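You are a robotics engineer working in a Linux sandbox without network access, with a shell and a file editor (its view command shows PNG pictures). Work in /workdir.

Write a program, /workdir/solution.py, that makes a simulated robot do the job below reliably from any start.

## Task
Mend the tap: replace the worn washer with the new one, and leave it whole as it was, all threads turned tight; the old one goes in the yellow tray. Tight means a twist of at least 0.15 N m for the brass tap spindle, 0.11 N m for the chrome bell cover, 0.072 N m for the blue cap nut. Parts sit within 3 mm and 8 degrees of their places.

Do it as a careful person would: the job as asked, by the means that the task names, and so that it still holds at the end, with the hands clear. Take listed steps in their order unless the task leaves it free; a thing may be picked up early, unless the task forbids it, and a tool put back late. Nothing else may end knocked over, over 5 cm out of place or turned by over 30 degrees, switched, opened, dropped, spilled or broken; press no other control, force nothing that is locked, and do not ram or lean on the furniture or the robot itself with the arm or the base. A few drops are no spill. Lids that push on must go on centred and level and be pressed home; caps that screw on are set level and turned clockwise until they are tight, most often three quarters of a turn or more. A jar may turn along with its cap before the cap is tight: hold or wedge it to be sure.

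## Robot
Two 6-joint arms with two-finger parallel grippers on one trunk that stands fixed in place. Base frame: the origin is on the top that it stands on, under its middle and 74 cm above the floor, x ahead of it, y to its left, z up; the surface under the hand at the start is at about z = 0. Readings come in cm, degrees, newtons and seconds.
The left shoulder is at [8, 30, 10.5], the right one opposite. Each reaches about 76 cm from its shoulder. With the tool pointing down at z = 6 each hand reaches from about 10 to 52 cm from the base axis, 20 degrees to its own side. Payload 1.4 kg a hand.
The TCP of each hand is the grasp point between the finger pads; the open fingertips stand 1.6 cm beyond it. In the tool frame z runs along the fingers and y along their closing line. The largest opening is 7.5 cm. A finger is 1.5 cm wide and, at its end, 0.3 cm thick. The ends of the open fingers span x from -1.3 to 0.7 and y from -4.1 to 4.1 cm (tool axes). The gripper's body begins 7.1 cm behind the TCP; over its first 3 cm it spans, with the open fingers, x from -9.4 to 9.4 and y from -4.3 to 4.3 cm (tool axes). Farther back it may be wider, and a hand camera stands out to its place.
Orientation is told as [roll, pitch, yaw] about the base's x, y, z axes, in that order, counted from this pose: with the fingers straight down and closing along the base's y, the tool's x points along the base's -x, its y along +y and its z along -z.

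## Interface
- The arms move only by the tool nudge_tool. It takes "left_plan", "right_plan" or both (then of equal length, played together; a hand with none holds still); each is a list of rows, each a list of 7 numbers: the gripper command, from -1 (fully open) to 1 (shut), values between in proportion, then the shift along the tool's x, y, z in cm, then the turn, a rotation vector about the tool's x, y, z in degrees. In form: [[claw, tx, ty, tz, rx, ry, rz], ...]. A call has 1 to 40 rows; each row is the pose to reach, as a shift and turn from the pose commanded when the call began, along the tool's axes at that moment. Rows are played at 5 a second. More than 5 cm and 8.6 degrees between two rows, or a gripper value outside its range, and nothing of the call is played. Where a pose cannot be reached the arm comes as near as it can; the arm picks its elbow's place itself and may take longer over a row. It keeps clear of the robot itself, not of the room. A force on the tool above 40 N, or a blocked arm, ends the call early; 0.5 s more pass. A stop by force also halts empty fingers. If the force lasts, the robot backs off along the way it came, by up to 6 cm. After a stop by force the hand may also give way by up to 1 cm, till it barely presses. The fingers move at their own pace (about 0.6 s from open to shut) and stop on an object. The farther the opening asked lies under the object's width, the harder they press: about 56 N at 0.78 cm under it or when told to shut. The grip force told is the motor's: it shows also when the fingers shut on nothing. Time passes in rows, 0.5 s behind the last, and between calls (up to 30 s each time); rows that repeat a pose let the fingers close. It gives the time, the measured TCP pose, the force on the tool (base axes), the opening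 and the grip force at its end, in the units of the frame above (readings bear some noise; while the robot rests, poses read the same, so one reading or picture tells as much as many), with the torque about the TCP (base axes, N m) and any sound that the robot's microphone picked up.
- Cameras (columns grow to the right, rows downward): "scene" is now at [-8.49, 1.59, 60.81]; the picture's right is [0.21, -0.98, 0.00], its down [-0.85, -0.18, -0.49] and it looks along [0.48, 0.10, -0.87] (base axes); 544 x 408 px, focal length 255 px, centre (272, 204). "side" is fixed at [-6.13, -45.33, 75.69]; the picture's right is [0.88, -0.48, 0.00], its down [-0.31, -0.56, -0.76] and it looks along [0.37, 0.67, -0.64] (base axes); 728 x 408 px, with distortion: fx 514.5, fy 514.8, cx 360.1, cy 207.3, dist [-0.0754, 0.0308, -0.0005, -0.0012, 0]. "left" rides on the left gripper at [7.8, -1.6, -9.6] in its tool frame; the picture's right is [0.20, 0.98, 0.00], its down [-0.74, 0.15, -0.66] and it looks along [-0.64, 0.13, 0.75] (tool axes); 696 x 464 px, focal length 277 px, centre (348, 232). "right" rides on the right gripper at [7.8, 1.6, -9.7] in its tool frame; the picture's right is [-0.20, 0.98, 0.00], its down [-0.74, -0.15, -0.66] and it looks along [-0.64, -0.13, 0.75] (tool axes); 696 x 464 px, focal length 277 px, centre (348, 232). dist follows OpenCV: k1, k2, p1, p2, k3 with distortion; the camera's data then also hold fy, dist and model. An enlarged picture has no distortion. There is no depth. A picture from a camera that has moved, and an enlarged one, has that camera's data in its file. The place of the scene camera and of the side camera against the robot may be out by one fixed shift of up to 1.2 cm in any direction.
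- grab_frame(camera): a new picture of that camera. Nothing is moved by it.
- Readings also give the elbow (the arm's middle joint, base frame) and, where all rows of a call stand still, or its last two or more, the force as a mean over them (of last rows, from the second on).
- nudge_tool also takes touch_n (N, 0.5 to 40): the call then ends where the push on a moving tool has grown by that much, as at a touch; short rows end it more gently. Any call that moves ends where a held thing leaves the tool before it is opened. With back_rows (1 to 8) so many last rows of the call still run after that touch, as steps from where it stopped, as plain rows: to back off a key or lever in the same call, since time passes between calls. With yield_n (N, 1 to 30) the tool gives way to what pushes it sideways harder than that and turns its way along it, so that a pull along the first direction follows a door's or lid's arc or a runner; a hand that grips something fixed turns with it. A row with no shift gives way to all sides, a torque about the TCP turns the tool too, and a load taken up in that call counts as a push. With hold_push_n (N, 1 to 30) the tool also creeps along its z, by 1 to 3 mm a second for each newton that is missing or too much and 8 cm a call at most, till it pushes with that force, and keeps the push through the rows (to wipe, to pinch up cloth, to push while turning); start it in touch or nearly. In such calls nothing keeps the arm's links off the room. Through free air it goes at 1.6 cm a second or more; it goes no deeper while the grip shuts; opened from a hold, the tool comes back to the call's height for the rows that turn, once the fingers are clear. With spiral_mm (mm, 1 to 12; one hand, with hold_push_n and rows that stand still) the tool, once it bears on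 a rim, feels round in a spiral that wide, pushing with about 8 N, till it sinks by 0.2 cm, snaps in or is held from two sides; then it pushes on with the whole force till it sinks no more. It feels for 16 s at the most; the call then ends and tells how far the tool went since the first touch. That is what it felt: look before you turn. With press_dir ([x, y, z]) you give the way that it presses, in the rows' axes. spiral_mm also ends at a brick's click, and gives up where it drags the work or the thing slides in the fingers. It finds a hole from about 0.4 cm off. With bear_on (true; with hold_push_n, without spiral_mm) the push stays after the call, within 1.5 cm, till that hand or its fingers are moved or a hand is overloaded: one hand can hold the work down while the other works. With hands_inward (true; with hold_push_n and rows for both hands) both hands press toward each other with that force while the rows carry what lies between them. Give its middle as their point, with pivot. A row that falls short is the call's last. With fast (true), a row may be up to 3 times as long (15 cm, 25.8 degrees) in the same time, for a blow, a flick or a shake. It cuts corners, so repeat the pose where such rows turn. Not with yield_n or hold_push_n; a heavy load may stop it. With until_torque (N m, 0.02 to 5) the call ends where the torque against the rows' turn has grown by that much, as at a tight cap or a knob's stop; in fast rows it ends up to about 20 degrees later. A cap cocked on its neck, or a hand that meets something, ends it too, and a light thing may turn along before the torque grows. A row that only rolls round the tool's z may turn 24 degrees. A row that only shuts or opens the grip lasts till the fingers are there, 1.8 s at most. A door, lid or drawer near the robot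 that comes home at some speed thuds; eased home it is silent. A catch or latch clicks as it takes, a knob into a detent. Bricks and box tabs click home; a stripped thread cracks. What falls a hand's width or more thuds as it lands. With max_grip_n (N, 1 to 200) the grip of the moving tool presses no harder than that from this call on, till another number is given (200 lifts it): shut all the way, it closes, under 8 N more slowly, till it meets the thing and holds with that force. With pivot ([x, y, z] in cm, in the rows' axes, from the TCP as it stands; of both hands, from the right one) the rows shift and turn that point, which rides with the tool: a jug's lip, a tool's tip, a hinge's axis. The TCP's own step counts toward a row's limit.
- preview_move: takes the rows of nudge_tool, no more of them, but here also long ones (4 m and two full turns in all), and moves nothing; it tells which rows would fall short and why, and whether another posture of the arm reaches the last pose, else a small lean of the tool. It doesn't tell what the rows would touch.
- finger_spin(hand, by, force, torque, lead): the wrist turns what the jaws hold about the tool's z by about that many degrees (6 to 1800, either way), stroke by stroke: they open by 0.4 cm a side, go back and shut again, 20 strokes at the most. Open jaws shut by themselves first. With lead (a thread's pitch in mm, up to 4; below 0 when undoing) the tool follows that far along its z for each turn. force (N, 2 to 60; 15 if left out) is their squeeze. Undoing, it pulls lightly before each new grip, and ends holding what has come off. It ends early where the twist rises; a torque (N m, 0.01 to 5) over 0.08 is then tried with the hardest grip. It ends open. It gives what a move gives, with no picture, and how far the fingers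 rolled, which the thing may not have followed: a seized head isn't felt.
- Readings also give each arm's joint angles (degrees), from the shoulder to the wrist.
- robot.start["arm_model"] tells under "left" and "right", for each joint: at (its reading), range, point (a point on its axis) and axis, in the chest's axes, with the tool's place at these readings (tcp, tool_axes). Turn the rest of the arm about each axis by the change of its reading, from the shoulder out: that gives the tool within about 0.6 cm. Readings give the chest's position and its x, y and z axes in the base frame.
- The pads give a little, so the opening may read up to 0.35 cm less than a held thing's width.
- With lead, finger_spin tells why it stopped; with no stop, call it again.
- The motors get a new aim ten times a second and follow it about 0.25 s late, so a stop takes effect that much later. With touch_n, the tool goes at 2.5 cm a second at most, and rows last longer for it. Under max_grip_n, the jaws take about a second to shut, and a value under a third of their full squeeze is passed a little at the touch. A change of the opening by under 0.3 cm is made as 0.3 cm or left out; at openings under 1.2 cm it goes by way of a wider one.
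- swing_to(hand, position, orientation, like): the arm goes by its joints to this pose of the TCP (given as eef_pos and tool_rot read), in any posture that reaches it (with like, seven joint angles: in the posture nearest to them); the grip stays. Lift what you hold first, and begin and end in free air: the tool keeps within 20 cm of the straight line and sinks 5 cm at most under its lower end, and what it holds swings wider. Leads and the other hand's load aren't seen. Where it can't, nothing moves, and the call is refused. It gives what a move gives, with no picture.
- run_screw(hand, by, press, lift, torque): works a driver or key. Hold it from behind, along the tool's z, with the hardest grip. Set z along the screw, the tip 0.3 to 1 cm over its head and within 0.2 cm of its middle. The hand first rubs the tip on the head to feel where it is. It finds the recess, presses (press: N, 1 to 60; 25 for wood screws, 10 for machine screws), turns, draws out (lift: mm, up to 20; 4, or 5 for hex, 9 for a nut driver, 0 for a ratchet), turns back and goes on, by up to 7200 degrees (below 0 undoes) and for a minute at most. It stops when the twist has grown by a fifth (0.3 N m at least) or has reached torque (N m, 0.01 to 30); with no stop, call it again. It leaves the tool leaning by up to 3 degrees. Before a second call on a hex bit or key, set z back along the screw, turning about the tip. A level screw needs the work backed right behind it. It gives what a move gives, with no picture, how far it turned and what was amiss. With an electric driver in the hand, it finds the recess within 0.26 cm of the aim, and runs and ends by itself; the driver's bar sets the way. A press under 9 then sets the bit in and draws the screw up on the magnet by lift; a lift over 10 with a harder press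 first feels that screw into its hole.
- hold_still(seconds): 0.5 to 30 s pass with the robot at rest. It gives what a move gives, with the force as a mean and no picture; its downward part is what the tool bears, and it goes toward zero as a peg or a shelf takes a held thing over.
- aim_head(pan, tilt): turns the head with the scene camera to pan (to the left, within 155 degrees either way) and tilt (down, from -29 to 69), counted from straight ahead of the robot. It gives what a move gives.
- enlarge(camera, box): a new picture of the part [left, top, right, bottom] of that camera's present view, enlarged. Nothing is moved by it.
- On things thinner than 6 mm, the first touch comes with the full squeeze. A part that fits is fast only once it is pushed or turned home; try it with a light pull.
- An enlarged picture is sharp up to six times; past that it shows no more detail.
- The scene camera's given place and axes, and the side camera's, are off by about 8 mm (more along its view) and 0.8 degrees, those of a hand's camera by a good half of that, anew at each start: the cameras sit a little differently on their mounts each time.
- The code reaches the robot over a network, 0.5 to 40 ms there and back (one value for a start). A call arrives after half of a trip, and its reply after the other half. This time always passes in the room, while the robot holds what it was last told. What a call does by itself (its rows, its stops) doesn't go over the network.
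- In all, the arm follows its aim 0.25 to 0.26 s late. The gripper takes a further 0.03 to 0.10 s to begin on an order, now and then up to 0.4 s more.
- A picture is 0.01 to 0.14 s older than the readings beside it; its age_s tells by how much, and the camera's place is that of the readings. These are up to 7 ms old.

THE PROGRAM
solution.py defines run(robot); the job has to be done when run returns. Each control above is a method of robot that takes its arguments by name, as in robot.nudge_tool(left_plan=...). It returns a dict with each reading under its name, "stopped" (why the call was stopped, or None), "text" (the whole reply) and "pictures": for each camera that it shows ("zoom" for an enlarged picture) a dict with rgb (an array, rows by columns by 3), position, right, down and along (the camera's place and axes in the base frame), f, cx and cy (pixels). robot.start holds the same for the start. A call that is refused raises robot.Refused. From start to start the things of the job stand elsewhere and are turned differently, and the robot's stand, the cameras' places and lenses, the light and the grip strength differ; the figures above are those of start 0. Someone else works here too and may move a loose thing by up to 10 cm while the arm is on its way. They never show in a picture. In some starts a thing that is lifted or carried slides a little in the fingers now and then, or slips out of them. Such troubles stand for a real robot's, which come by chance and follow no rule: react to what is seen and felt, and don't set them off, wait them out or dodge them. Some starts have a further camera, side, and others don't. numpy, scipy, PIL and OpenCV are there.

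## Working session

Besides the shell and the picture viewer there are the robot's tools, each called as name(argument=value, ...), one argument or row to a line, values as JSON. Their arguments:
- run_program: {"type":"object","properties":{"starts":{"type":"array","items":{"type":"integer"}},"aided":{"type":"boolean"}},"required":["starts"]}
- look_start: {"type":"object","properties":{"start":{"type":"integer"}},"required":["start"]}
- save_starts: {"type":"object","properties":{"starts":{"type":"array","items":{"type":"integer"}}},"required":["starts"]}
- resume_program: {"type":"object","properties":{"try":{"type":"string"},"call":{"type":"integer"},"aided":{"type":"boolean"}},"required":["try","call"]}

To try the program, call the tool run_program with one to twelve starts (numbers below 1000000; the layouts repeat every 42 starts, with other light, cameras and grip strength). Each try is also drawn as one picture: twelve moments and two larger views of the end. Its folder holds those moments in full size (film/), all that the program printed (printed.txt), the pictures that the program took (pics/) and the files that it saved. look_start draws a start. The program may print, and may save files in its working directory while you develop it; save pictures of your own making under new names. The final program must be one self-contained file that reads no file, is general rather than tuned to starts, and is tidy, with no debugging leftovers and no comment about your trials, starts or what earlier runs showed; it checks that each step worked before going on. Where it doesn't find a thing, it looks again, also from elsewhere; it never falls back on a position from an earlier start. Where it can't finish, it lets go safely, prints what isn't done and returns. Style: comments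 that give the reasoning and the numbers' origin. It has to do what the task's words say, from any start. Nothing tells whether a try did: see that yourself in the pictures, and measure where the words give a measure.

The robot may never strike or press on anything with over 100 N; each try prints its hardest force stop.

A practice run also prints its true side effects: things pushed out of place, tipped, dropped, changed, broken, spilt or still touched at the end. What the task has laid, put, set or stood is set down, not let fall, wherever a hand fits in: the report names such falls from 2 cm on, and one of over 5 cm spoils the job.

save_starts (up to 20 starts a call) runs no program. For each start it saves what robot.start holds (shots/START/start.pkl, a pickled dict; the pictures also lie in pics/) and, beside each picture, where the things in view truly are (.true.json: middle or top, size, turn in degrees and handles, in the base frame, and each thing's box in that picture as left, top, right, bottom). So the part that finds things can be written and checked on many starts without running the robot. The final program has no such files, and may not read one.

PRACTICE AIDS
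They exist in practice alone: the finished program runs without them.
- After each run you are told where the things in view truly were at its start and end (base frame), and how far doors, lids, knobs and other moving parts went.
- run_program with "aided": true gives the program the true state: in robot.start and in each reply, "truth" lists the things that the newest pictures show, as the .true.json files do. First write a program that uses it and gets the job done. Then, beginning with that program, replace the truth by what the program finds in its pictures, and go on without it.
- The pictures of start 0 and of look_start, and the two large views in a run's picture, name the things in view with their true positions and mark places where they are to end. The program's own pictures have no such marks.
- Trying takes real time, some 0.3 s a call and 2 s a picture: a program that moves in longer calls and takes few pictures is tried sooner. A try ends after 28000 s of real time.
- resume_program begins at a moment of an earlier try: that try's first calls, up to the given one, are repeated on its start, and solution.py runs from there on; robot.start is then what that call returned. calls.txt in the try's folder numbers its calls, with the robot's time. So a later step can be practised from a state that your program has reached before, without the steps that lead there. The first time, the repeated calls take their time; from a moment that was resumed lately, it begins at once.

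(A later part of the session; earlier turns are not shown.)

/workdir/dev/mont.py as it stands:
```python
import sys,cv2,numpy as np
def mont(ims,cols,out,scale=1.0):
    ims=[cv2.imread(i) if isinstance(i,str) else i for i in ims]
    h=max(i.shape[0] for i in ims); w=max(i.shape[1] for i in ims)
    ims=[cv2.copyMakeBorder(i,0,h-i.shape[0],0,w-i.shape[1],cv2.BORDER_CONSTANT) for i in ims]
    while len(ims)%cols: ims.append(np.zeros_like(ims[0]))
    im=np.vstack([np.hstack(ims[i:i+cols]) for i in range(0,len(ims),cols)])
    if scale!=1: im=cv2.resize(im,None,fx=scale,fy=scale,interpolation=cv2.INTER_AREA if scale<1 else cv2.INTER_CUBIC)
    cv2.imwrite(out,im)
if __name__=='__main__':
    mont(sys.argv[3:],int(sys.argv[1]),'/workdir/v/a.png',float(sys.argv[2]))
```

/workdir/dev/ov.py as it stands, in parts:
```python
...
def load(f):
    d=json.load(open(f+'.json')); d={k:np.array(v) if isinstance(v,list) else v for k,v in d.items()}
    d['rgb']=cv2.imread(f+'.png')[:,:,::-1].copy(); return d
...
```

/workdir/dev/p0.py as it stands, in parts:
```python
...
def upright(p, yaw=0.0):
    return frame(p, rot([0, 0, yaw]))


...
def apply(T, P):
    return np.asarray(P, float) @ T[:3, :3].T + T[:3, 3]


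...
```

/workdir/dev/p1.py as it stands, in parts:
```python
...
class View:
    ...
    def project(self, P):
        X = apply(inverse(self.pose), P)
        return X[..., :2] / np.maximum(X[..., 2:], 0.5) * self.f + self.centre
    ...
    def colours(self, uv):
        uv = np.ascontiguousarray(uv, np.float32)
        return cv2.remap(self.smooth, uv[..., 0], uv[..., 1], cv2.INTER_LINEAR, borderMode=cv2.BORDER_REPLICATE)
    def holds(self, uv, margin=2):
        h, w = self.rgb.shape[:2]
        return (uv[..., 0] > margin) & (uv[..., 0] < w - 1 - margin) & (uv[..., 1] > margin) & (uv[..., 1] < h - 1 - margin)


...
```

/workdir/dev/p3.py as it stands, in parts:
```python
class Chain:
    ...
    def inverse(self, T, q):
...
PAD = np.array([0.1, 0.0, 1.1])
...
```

```bash
cd /workdir; for s in 16 13; do grep "probe" runs/024_start$s/out.txt | awk 'NR<=14 || NR%3==0' | cut -c1-120; done; grep -c . runs/024_start16/out.txt; grep -v probe runs/024_start16/out.txt | tail -5
```

```text
  27.8 probe cap hand -1.3 lag 1.1 M 0.19 w 1.85 50.8 true 0.0 -49.0 {} 
  28.7 probe cap hand -3.8 lag 1.14 M 0.14 w 1.85 51.3 true -3.0 -49.0 {} 
  29.7 probe cap hand -5.8 lag 1.56 M 0.1 w 1.85 51.0 true -5.0 -49.0 {} 
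  30.7 probe cap hand -8.3 lag 1.64 M 0.14 w 1.85 50.7 true -7.0 -49.0 {} 
  31.7 probe cap hand -10.8 lag 1.58 M 0.16 w 1.85 50.9 true -10.0 -49.0 {} 
  32.7 probe cap hand -13.2 lag 1.74 M 0.2 w 1.85 50.8 true -12.0 -49.0 {} 
  33.7 probe cap hand -15.6 lag 1.76 M 0.18 w 1.85 50.9 true -15.0 -49.0 {} 
  34.7 probe cap hand -18.1 lag 1.8 M 0.21 w 1.85 51.2 true -17.0 -49.0 {} 
  35.6 probe cap hand -20.3 lag 2.09 M 0.25 w 1.85 51.2 true -19.0 -49.0 {} 
  36.6 probe cap hand -22.8 lag 2.11 M 0.23 w 1.85 51.2 true -22.0 -49.0 {} 
  37.6 probe cap hand -25.4 lag 2.0 M 0.27 w 1.85 51.0 true -24.0 -49.0 {} 
  38.6 probe cap hand -27.7 lag 2.22 M 0.28 w 1.85 51.1 true -26.0 -49.0 {} 
  39.6 probe cap hand -30.1 lag 2.31 M 0.3 w 1.85 50.6 true -29.0 -49.0 {} 
  40.6 probe cap hand -32.4 lag 2.53 M 0.31 w 1.85 51.3 true -31.0 -49.0 {} 
  41.6 probe cap hand -35.0 lag 2.35 M 0.31 w 1.85 51.3 true -34.0 -49.0 {} 
  44.5 probe cap hand -42.2 lag 2.66 M 0.38 w 1.85 51.1 true -41.0 -49.0 {} 
  47.5 probe cap hand -49.4 lag 2.98 M 0.38 w 1.85 50.9 true -48.0 -49.0 {} 
  50.5 probe cap hand -56.4 lag 3.51 M 0.54 w 1.85 51.2 true -55.0 -49.0 {} 
  53.4 probe cap hand -63.5 lag 3.89 M 0.58 w 1.87 51.3 true -62.0 -49.0 {} 
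  56.4 probe cap hand -70.8 lag 4.11 M 0.6 w 1.87 50.7 true -69.0 -49.0 {} 
  59.4 probe cap hand -78.4 lag 4.04 M 0.59 w 1.87 51.0 true -76.0 -49.0 {} 
  62.5 probe cap hand -85.5 lag 4.39 M 0.65 w 1.87 50.8 true -82.0 -51.0 {} 
  65.5 probe cap hand -92.7 lag 4.7 M 0.73 w 1.89 51.5 true -89.0 -51.0 {} 
  68.5 probe cap hand -100.5 lag 4.4 M 0.72 w 1.89 50.8 true -96.0 -53.0 {} 
  71.5 probe cap hand -108.2 lag 4.2 M 0.58 w 1.91 51.1 true -103.0 -56.0 {} 
  74.4 probe cap hand -115.7 lag 4.21 M 0.61 w 1.91 51.0 true -110.0 -59.0 {} 
  27.4 probe cap hand -1.2 lag 1.18 M 0.15 w 2.01 50.0 true 0.0 -155.0 {} 
  28.4 probe cap hand -3.7 lag 1.12 M 0.09 w 2.01 50.0 true -3.0 -155.0 {} 
  29.3 probe cap hand -6.0 lag 1.35 M 0.11 w 2.01 49.6 true -5.0 -155.0 {} 
  30.3 probe cap hand -8.1 lag 1.75 M 0.2 w 2.01 50.2 true -7.0 -155.0 {} 
  31.2 probe cap hand -10.9 lag 1.45 M 0.14 w 2.01 49.5 true -10.0 -155.0 {} 
  32.3 probe cap hand -13.0 lag 1.85 M 0.23 w 2.01 49.7 true -12.0 -155.0 {} 
  33.2 probe cap hand -15.5 lag 1.88 M 0.2 w 2.01 49.4 true -14.0 -155.0 {} 
  34.2 probe cap hand -17.7 lag 2.21 M 0.21 w 2.01 49.6 true -16.0 -155.0 {} 
  35.1 probe cap hand -20.3 lag 2.05 M 0.23 w 2.01 50.1 true -19.0 -155.0 {} 
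  36.1 probe cap hand -23.0 lag 1.89 M 0.25 w 2.01 50.3 true -21.0 -155.0 {} 
  37.0 probe cap hand -25.1 lag 2.26 M 0.27 w 2.01 50.1 true -23.0 -155.0 {} 
  38.0 probe cap hand -27.6 lag 2.29 M 0.29 w 2.01 50.4 true -26.0 -155.0 {} 
  38.9 probe cap hand -30.2 lag 2.16 M 0.24 w 2.01 50.3 true -28.0 -155.0 {} 
  39.9 probe cap hand -32.7 lag 2.16 M 0.3 w 1.97 49.8 true -31.0 -155.0 {} 
  40.8 probe cap hand -35.0 lag 2.33 M 0.34 w 1.97 49.8 true -33.0 -155.0 {} 
  43.7 probe cap hand -42.0 lag 2.83 M 0.32 w 1.97 50.4 true -39.0 -155.0 {} 
  46.5 probe cap hand -49.4 lag 2.99 M 0.4 w 1.97 50.1 true -46.0 -155.0 {} 
  49.4 probe cap hand -56.6 lag 3.29 M 0.44 w 1.97 50.3 true -52.0 -155.0 {} 
  52.2 probe cap hand -64.6 lag 2.76 M 0.43 w 1.94 49.8 true -55.0 -155.0 {} 
  55.1 probe cap hand -72.8 lag 2.06 M 0.28 w 1.84 50.1 true -56.0 -155.0 {} 
61
  20.8 closed cap 1.98
  74.4 OUT cap peak 0.8 turned -110.0 False
  86.5 closed cap 1.87
  88.3 STOP stopped in row 4 (left hand): the held thing left the tool; the commanded pose is now the measured one
  88.3 stroke 0.0 [0. 0. 0. 0. 0. 0.] [0.0, 0.02, 0.02]
```

```bash
cd /workdir
tail -12 runs/013_start11/printed.txt | cut -c1-170; tail -8 runs/013_start11/calls.txt; python3 - <<'EOF'
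import pickle,numpy as np
s=pickle.load(open('/workdir/shots/4/start.pkl','rb'))
print(s['arm_model']['left']['range']); print(s['arm_model']['left']['point']); print(s['arm_model']['left']['axis'], s['arm_model']['left']['at']); print([k for k in s])
EOF
```

```text
 130.1 held cap 0.33 [ 0.08  0.   -0.08  0.19 -6.53  0.  ]
 130.1    CHECK cap mine [-0.12 -0.06 15.56] tilt 0.67 yaw 60.4 true [-0.02 -0.22 15.4 ] tilt 1 yaw 49.0 holder [40.9, 16.9] -47.0
 130.1 MARK off cap
 134.6 held cap 0.37 [ 0.05  0.01 -0.31  0.09 -2.45  0.  ]
 136.5 set cap [-0.03  0.01  0.27] 0.97 [-2.0, -2.8, 4.2]
 139.7    CHECK cap mine [-25.48  32.16   1.59] tilt 0.0 yaw 130.49 true [-25.33  31.75   1.4 ] tilt 0 yaw 119.0 holder [40.9, 16.9] -47.0
 143.9 tap 0.75 [-0.08  0.02  0.01 -0.12 -0.26 -0.07]
 149.6 closed handle 2.45
 152.1 held handle 0.75 [-0.04  0.05  0.16 -0.15 -1.31 -0.  ]
 152.1    CHECK handle mine [-0.03  0.01 15.44] tilt 1.51 yaw -19.5 true [ 0.17 -0.15 15.3 ] tilt 1 yaw -19.0 holder [40.9, 16.9] -47.0
 152.1 MARK off handle
 154.6 GAVE UP the arm met something on its way
80 147.4 s nudge_tool
81 149.6 s nudge_tool
82 150.7 s nudge_tool
83 152.1 s nudge_tool
84 152.1 s grab_frame
85 152.2 s enlarge
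86 152.3 s grab_frame
87 154.6 s nudge_tool
[[-148.0, 173.0], [-88.0, 118.0], [0.0, 0.0], [2.0, 175.0], [-88.0, 88.0], [2.0, 178.0], [-118.0, 118.0]]
[[6.0, 30.0, -4.09], [8.0, 29.98, 0.0], [8.0, 29.98, 0.0], [19.22, 29.9, 23.9], [44.43, 29.71, 24.68], [48.32, 29.69, 17.25], [44.34, 29.7, 13.75]]
[[0.0, 0.0, -1.0], [0.0074, 1.0, 0.0], [0.0, 0.0, 0.0], [0.0074, 1.0, 0.0], [0.0074, 1.0, 0.0], [0.9999, -0.0074, -0.0085], [0.0085, 0.0058, 0.9999]] [0.42, 25.16, 0.01, 76.83, 78.51, 89.67, 0.36]
['stopped', 'text', 'time_s', 'left_eef_pos', 'left_tool_rot', 'left_contact_force', 'left_moment', 'left_grip_width', 'left_grasp_force', 'left_joint angles', 'left_elbow', 'right_eef_pos', 'right_tool_rot', 'right_contact_force', 'right_moment', 'right_grip_width', 'right_grasp_force', 'right_joint angles', 'right_elbow', 'chest position', 'chest axes', 'head pan, tilt', 'pictures', 'arm_model']
```

View /workdir/runs/013_start11/film.png

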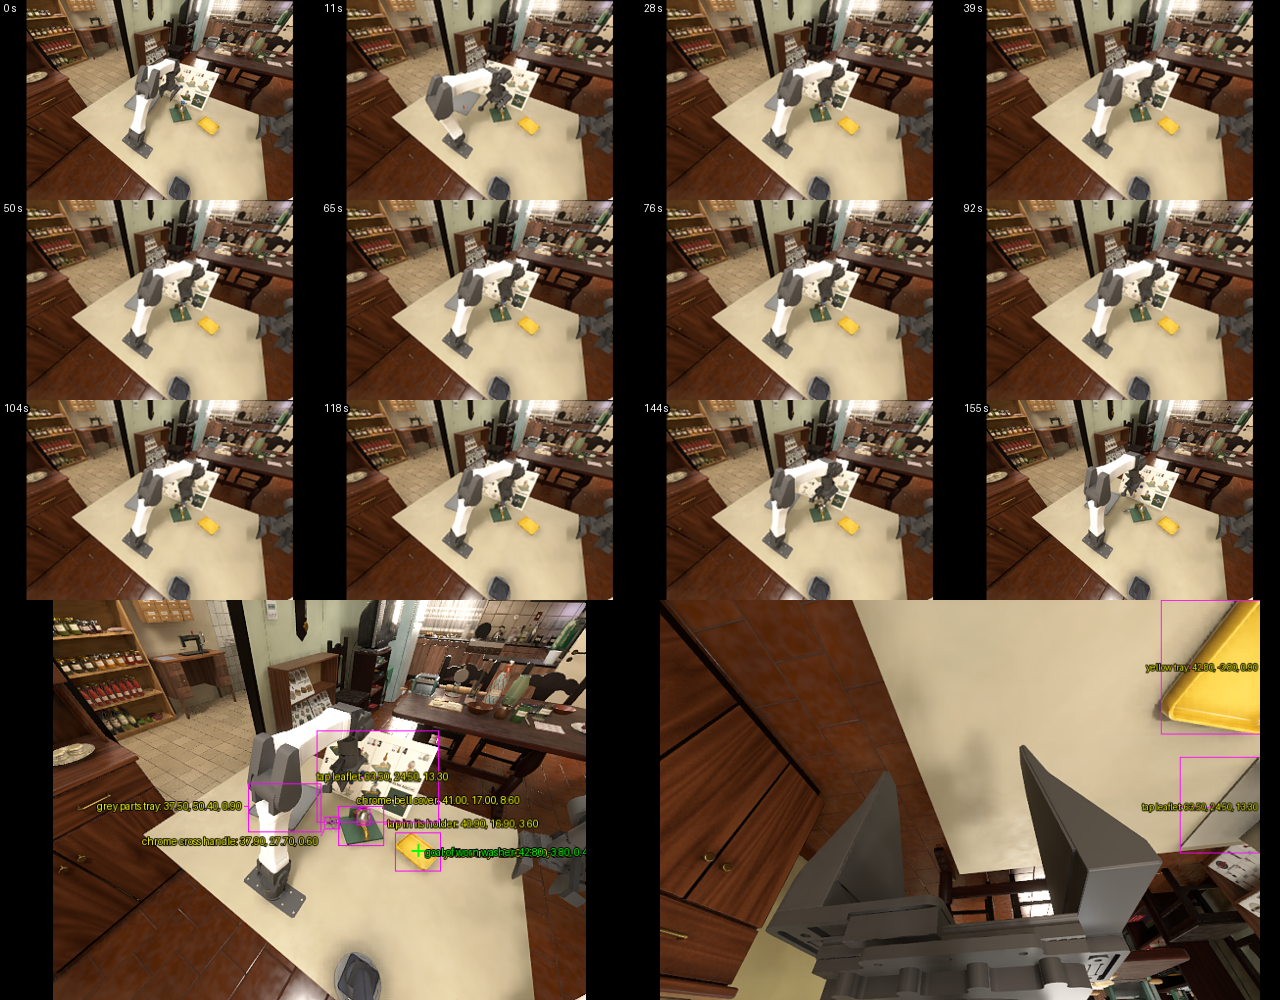

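```bash
cd /workdir; python3 - <<'EOF'
import cv2,glob,sys
sys.path.insert(0,'dev')
from mont import mont
ims=[]
for s in (0,3,8,12,17,21,25,30,33,37,40,43):
    ims.append(cv2.imread(f'shots/{s}/pics/000_scene.png')[:330])
mont(ims,3,'v/a.png',0.95)
a=cv2.imread('start0/pics/000_side.png'); b=cv2.imread(sorted(glob.glob('runs/016_start4/pics/*left.png'))[-1])
mont([cv2.resize(cv2.imread('shots/0/pics/000_side.png')[0:408,100:660],None,fx=1.3,fy=1.3),cv2.resize(b[280:464,0:260],None,fx=2.8,fy=2.8)],2,'v/b.png')
EOF
```

```text
(no output)
```

View /workdir/v/a.png

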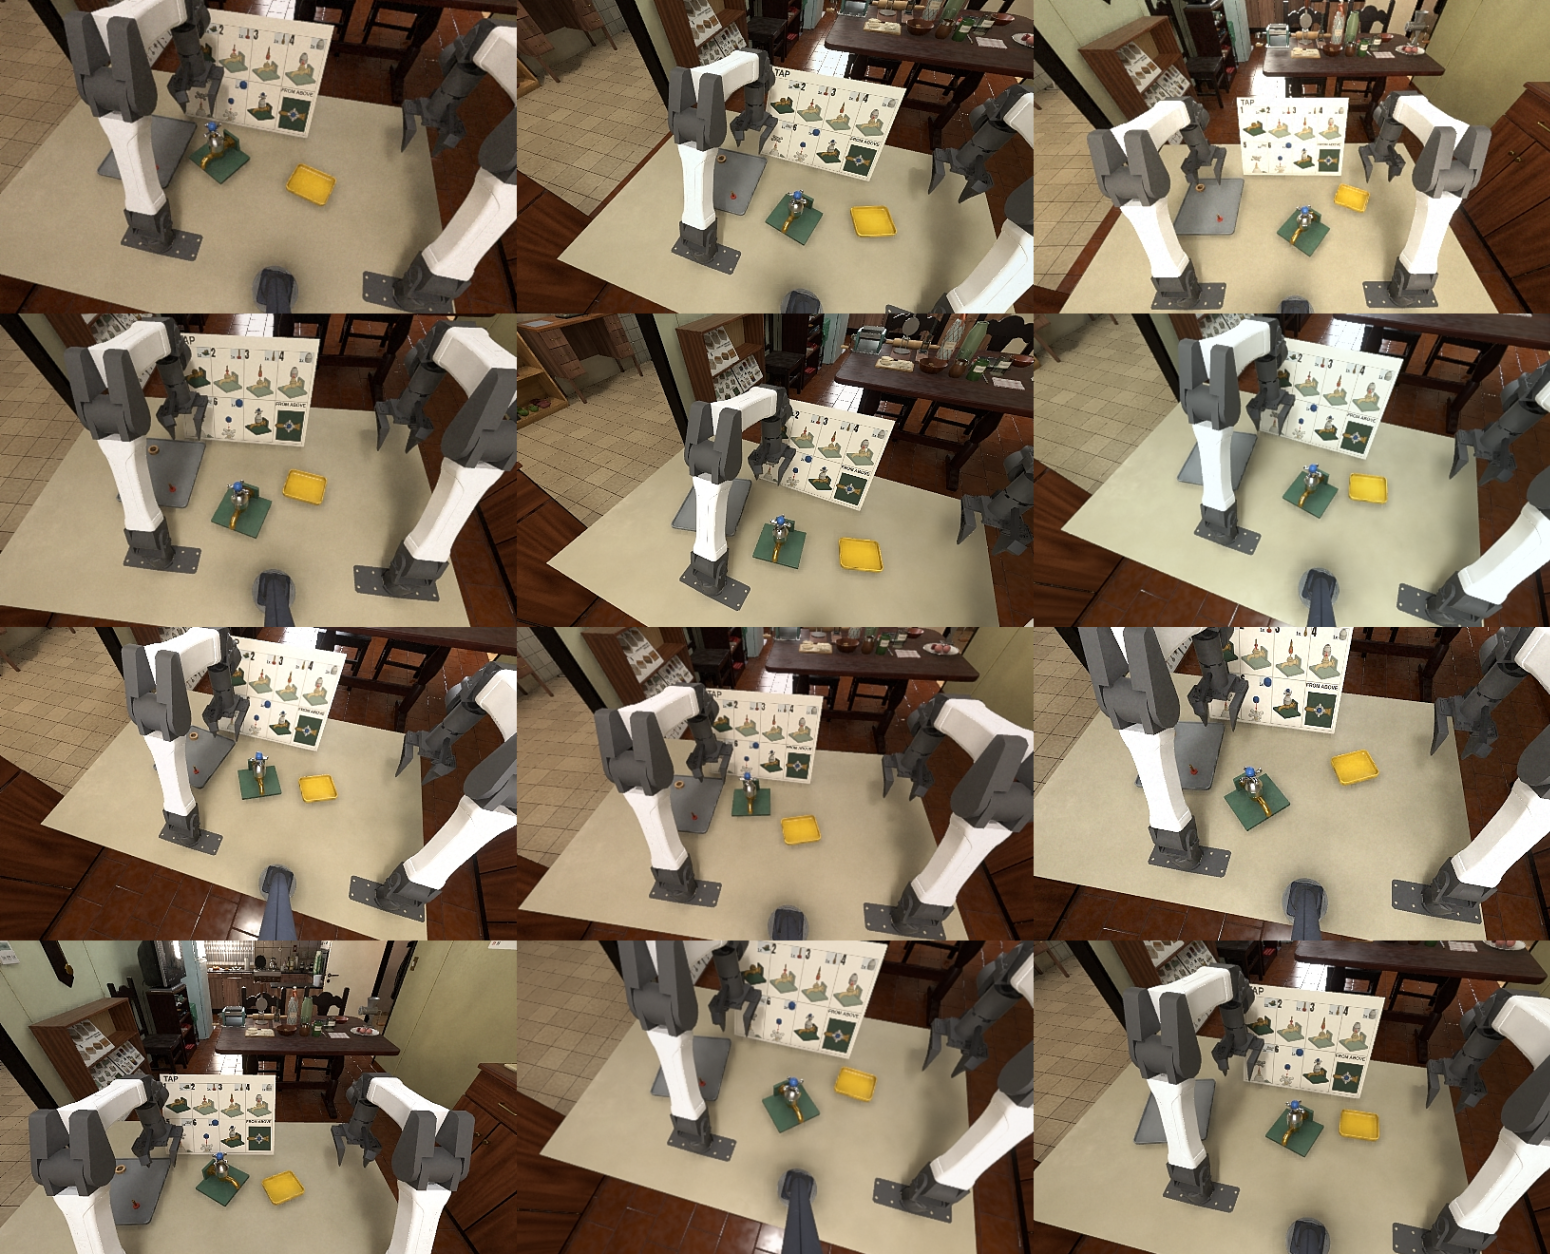

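View /workdir/v/b.png

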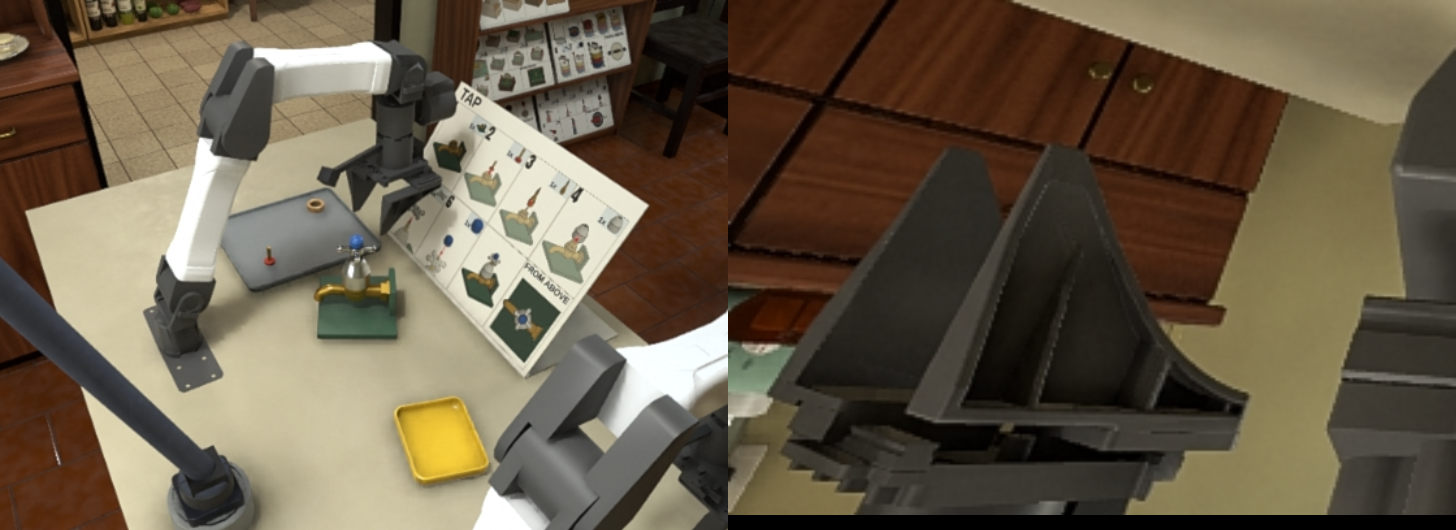

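```bash
cd /workdir/dev; cat > c1.py <<'EOF'
from show import *
import pickle
def truth(s,cam='scene'): 
    d={}
    for c in ('scene','left','right','side'):
        f=f'../shots/{s}/pics/000_{c}.true.json'
        if os.path.exists(f): d.update({t['name']:t for t in json.load(open(f))['things']})
    return d
def chroma(v,P):
    uv=v.project(P); ok=v.holds(uv)&(apply(inverse(v.pose),P)[:,2]>1)
    if ok.sum()<10: return np.full(3,np.nan)
    c=np.log(v.colours(uv[ok][None])[0]+8)
    return np.median(np.c_[c[:,0]-c[:,1],c[:,1]-c[:,2],c[:,1]],0)
if __name__=='__main__':
  R=[]
  for s in range(44):
    st=pickle.load(open(f'../shots/{s}/start.pkl','rb')); t=truth(s)
    g=np.stack(np.meshgrid(np.linspace(-1,1,15),np.linspace(-1,1,15),[0]),-1).reshape(-1,3)
    v=View(st['pictures']['scene']); h=View(st['pictures']['left']); r=View(st['pictures']['right'])
    at=lambda n,z,sc: apply(upright([*t[n]['centre'][:2],z],t[n]['yaw']),g*sc)
    row=[chroma(v,g*[10,20,0]+[20,-5,0]),chroma(v,at('yellow tray',.4,3)),chroma(v,at('tap in its holder',1.3,5.5)),chroma(h,at('grey parts tray',.5,9)),chroma(r,g*[8,8,0]+[40,-30,0])]
    R.append(row)
  R=np.array(R)
  for k,n in enumerate(('table scene','yellow','green','grey (left)','table right')):
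    print(n,np.nanpercentile(R[:,k],[0,10,50,90,100],axis=0).T.round(2).tolist())
  for k,n in ((1,'yellow'),(2,'green')): print(n,'rel',np.nanpercentile(R[:,k]-R[:,0],[0,10,50,90,100],axis=0).T.round(2).tolist())
EOF
python3 c1.py
```

```text
table scene [[0.02, 0.05, 0.08, 0.11, 0.14], [0.16, 0.17, 0.2, 0.22, 0.25], [4.93, 5.11, 5.22, 5.34, 5.44]]
yellow [[0.1, 0.15, 0.21, 0.24, 0.25], [0.93, 1.02, 1.15, 1.22, 1.24], [5.0, 5.14, 5.25, 5.38, 5.47]]
green [[-0.25, -0.21, -0.18, -0.13, -0.09], [0.16, 0.19, 0.22, 0.25, 0.29], [4.33, 4.43, 4.61, 4.77, 4.84]]
grey (left) [[-0.03, -0.01, 0.02, 0.06, 0.1], [-0.03, 0.02, 0.05, 0.08, 0.09], [4.48, 4.59, 4.74, 4.98, 5.1]]
table right [[0.02, 0.05, 0.08, 0.14, 0.15], [0.14, 0.16, 0.21, 0.25, 0.28], [4.8, 4.91, 5.08, 5.2, 5.31]]
yellow rel [[-0.0, 0.09, 0.14, 0.15, 0.15], [0.72, 0.85, 0.97, 1.0, 1.02], [-0.01, 0.01, 0.04, 0.07, 0.11]]
green rel [[-0.28, -0.28, -0.26, -0.24, -0.15], [-0.01, 0.01, 0.02, 0.04, 0.04], [-0.76, -0.68, -0.61, -0.55, -0.51]]
```

```bash
cd /workdir; grep -rh -i "short\|as near\|reach" runs/0*/printed.txt | cut -c1-400 | sort | uniq | head -8; cd dev; python3 - <<'EOF'
from c1 import *
rows=[]
for s in range(42):
    t=truth(s); g=lambda n:np.array(t[n]['centre'][:2])-[6,30]
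    pol=lambda n:(np.hypot(*g(n)),np.degrees(np.arctan2(g(n)[1],g(n)[0])))
    rows.append([s,*pol('tap in its holder'),t['tap in its holder']['yaw'],*pol('grey parts tray'),*pol('new washer'),*pol('yellow tray')])
rows=np.array(rows)
for k,n in ((1,'tap r'),(2,'tap b'),(4,'tray r'),(5,'tray b'),(6,'washer r'),(8,'yellow r')):
    o=np.argsort(rows[:,k]); print(n,[(int(rows[i,0]),round(rows[i,k])) for i in o[:4]],[(int(rows[i,0]),round(rows[i,k])) for i in o[-4:]])
EOF
```

```text
  14.1 GAVE UP a pose is out of reach
 352.3 GAVE UP a pose is out of reach
left hand would fall short: row 1 (row 1: joint 4 at its end (1 is at the shoulder); short by 12.7 cm and 0.0 degrees; no clear posture reaches the last pose from here)
tap r [(17, 22), (33, 23), (12, 24), (7, 27)] [(4, 40), (26, 40), (28, 41), (27, 42)]
tap b [(10, -69), (9, -63), (8, -59), (15, -55)] [(29, -19), (31, -19), (36, -17), (0, -14)]
tray r [(29, 23), (27, 25), (18, 26), (34, 26)] [(36, 37), (11, 38), (13, 47), (39, 48)]
tray b [(13, -1), (39, 0), (27, 0), (8, 3)] [(17, 34), (18, 37), (6, 38), (1, 38)]
washer r [(29, 15), (18, 17), (34, 18), (15, 19)] [(36, 29), (11, 29), (13, 38), (39, 39)]
yellow r [(18, 36), (39, 38), (29, 39), (30, 40)] [(27, 60), (26, 60), (5, 62), (8, 63)]
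```

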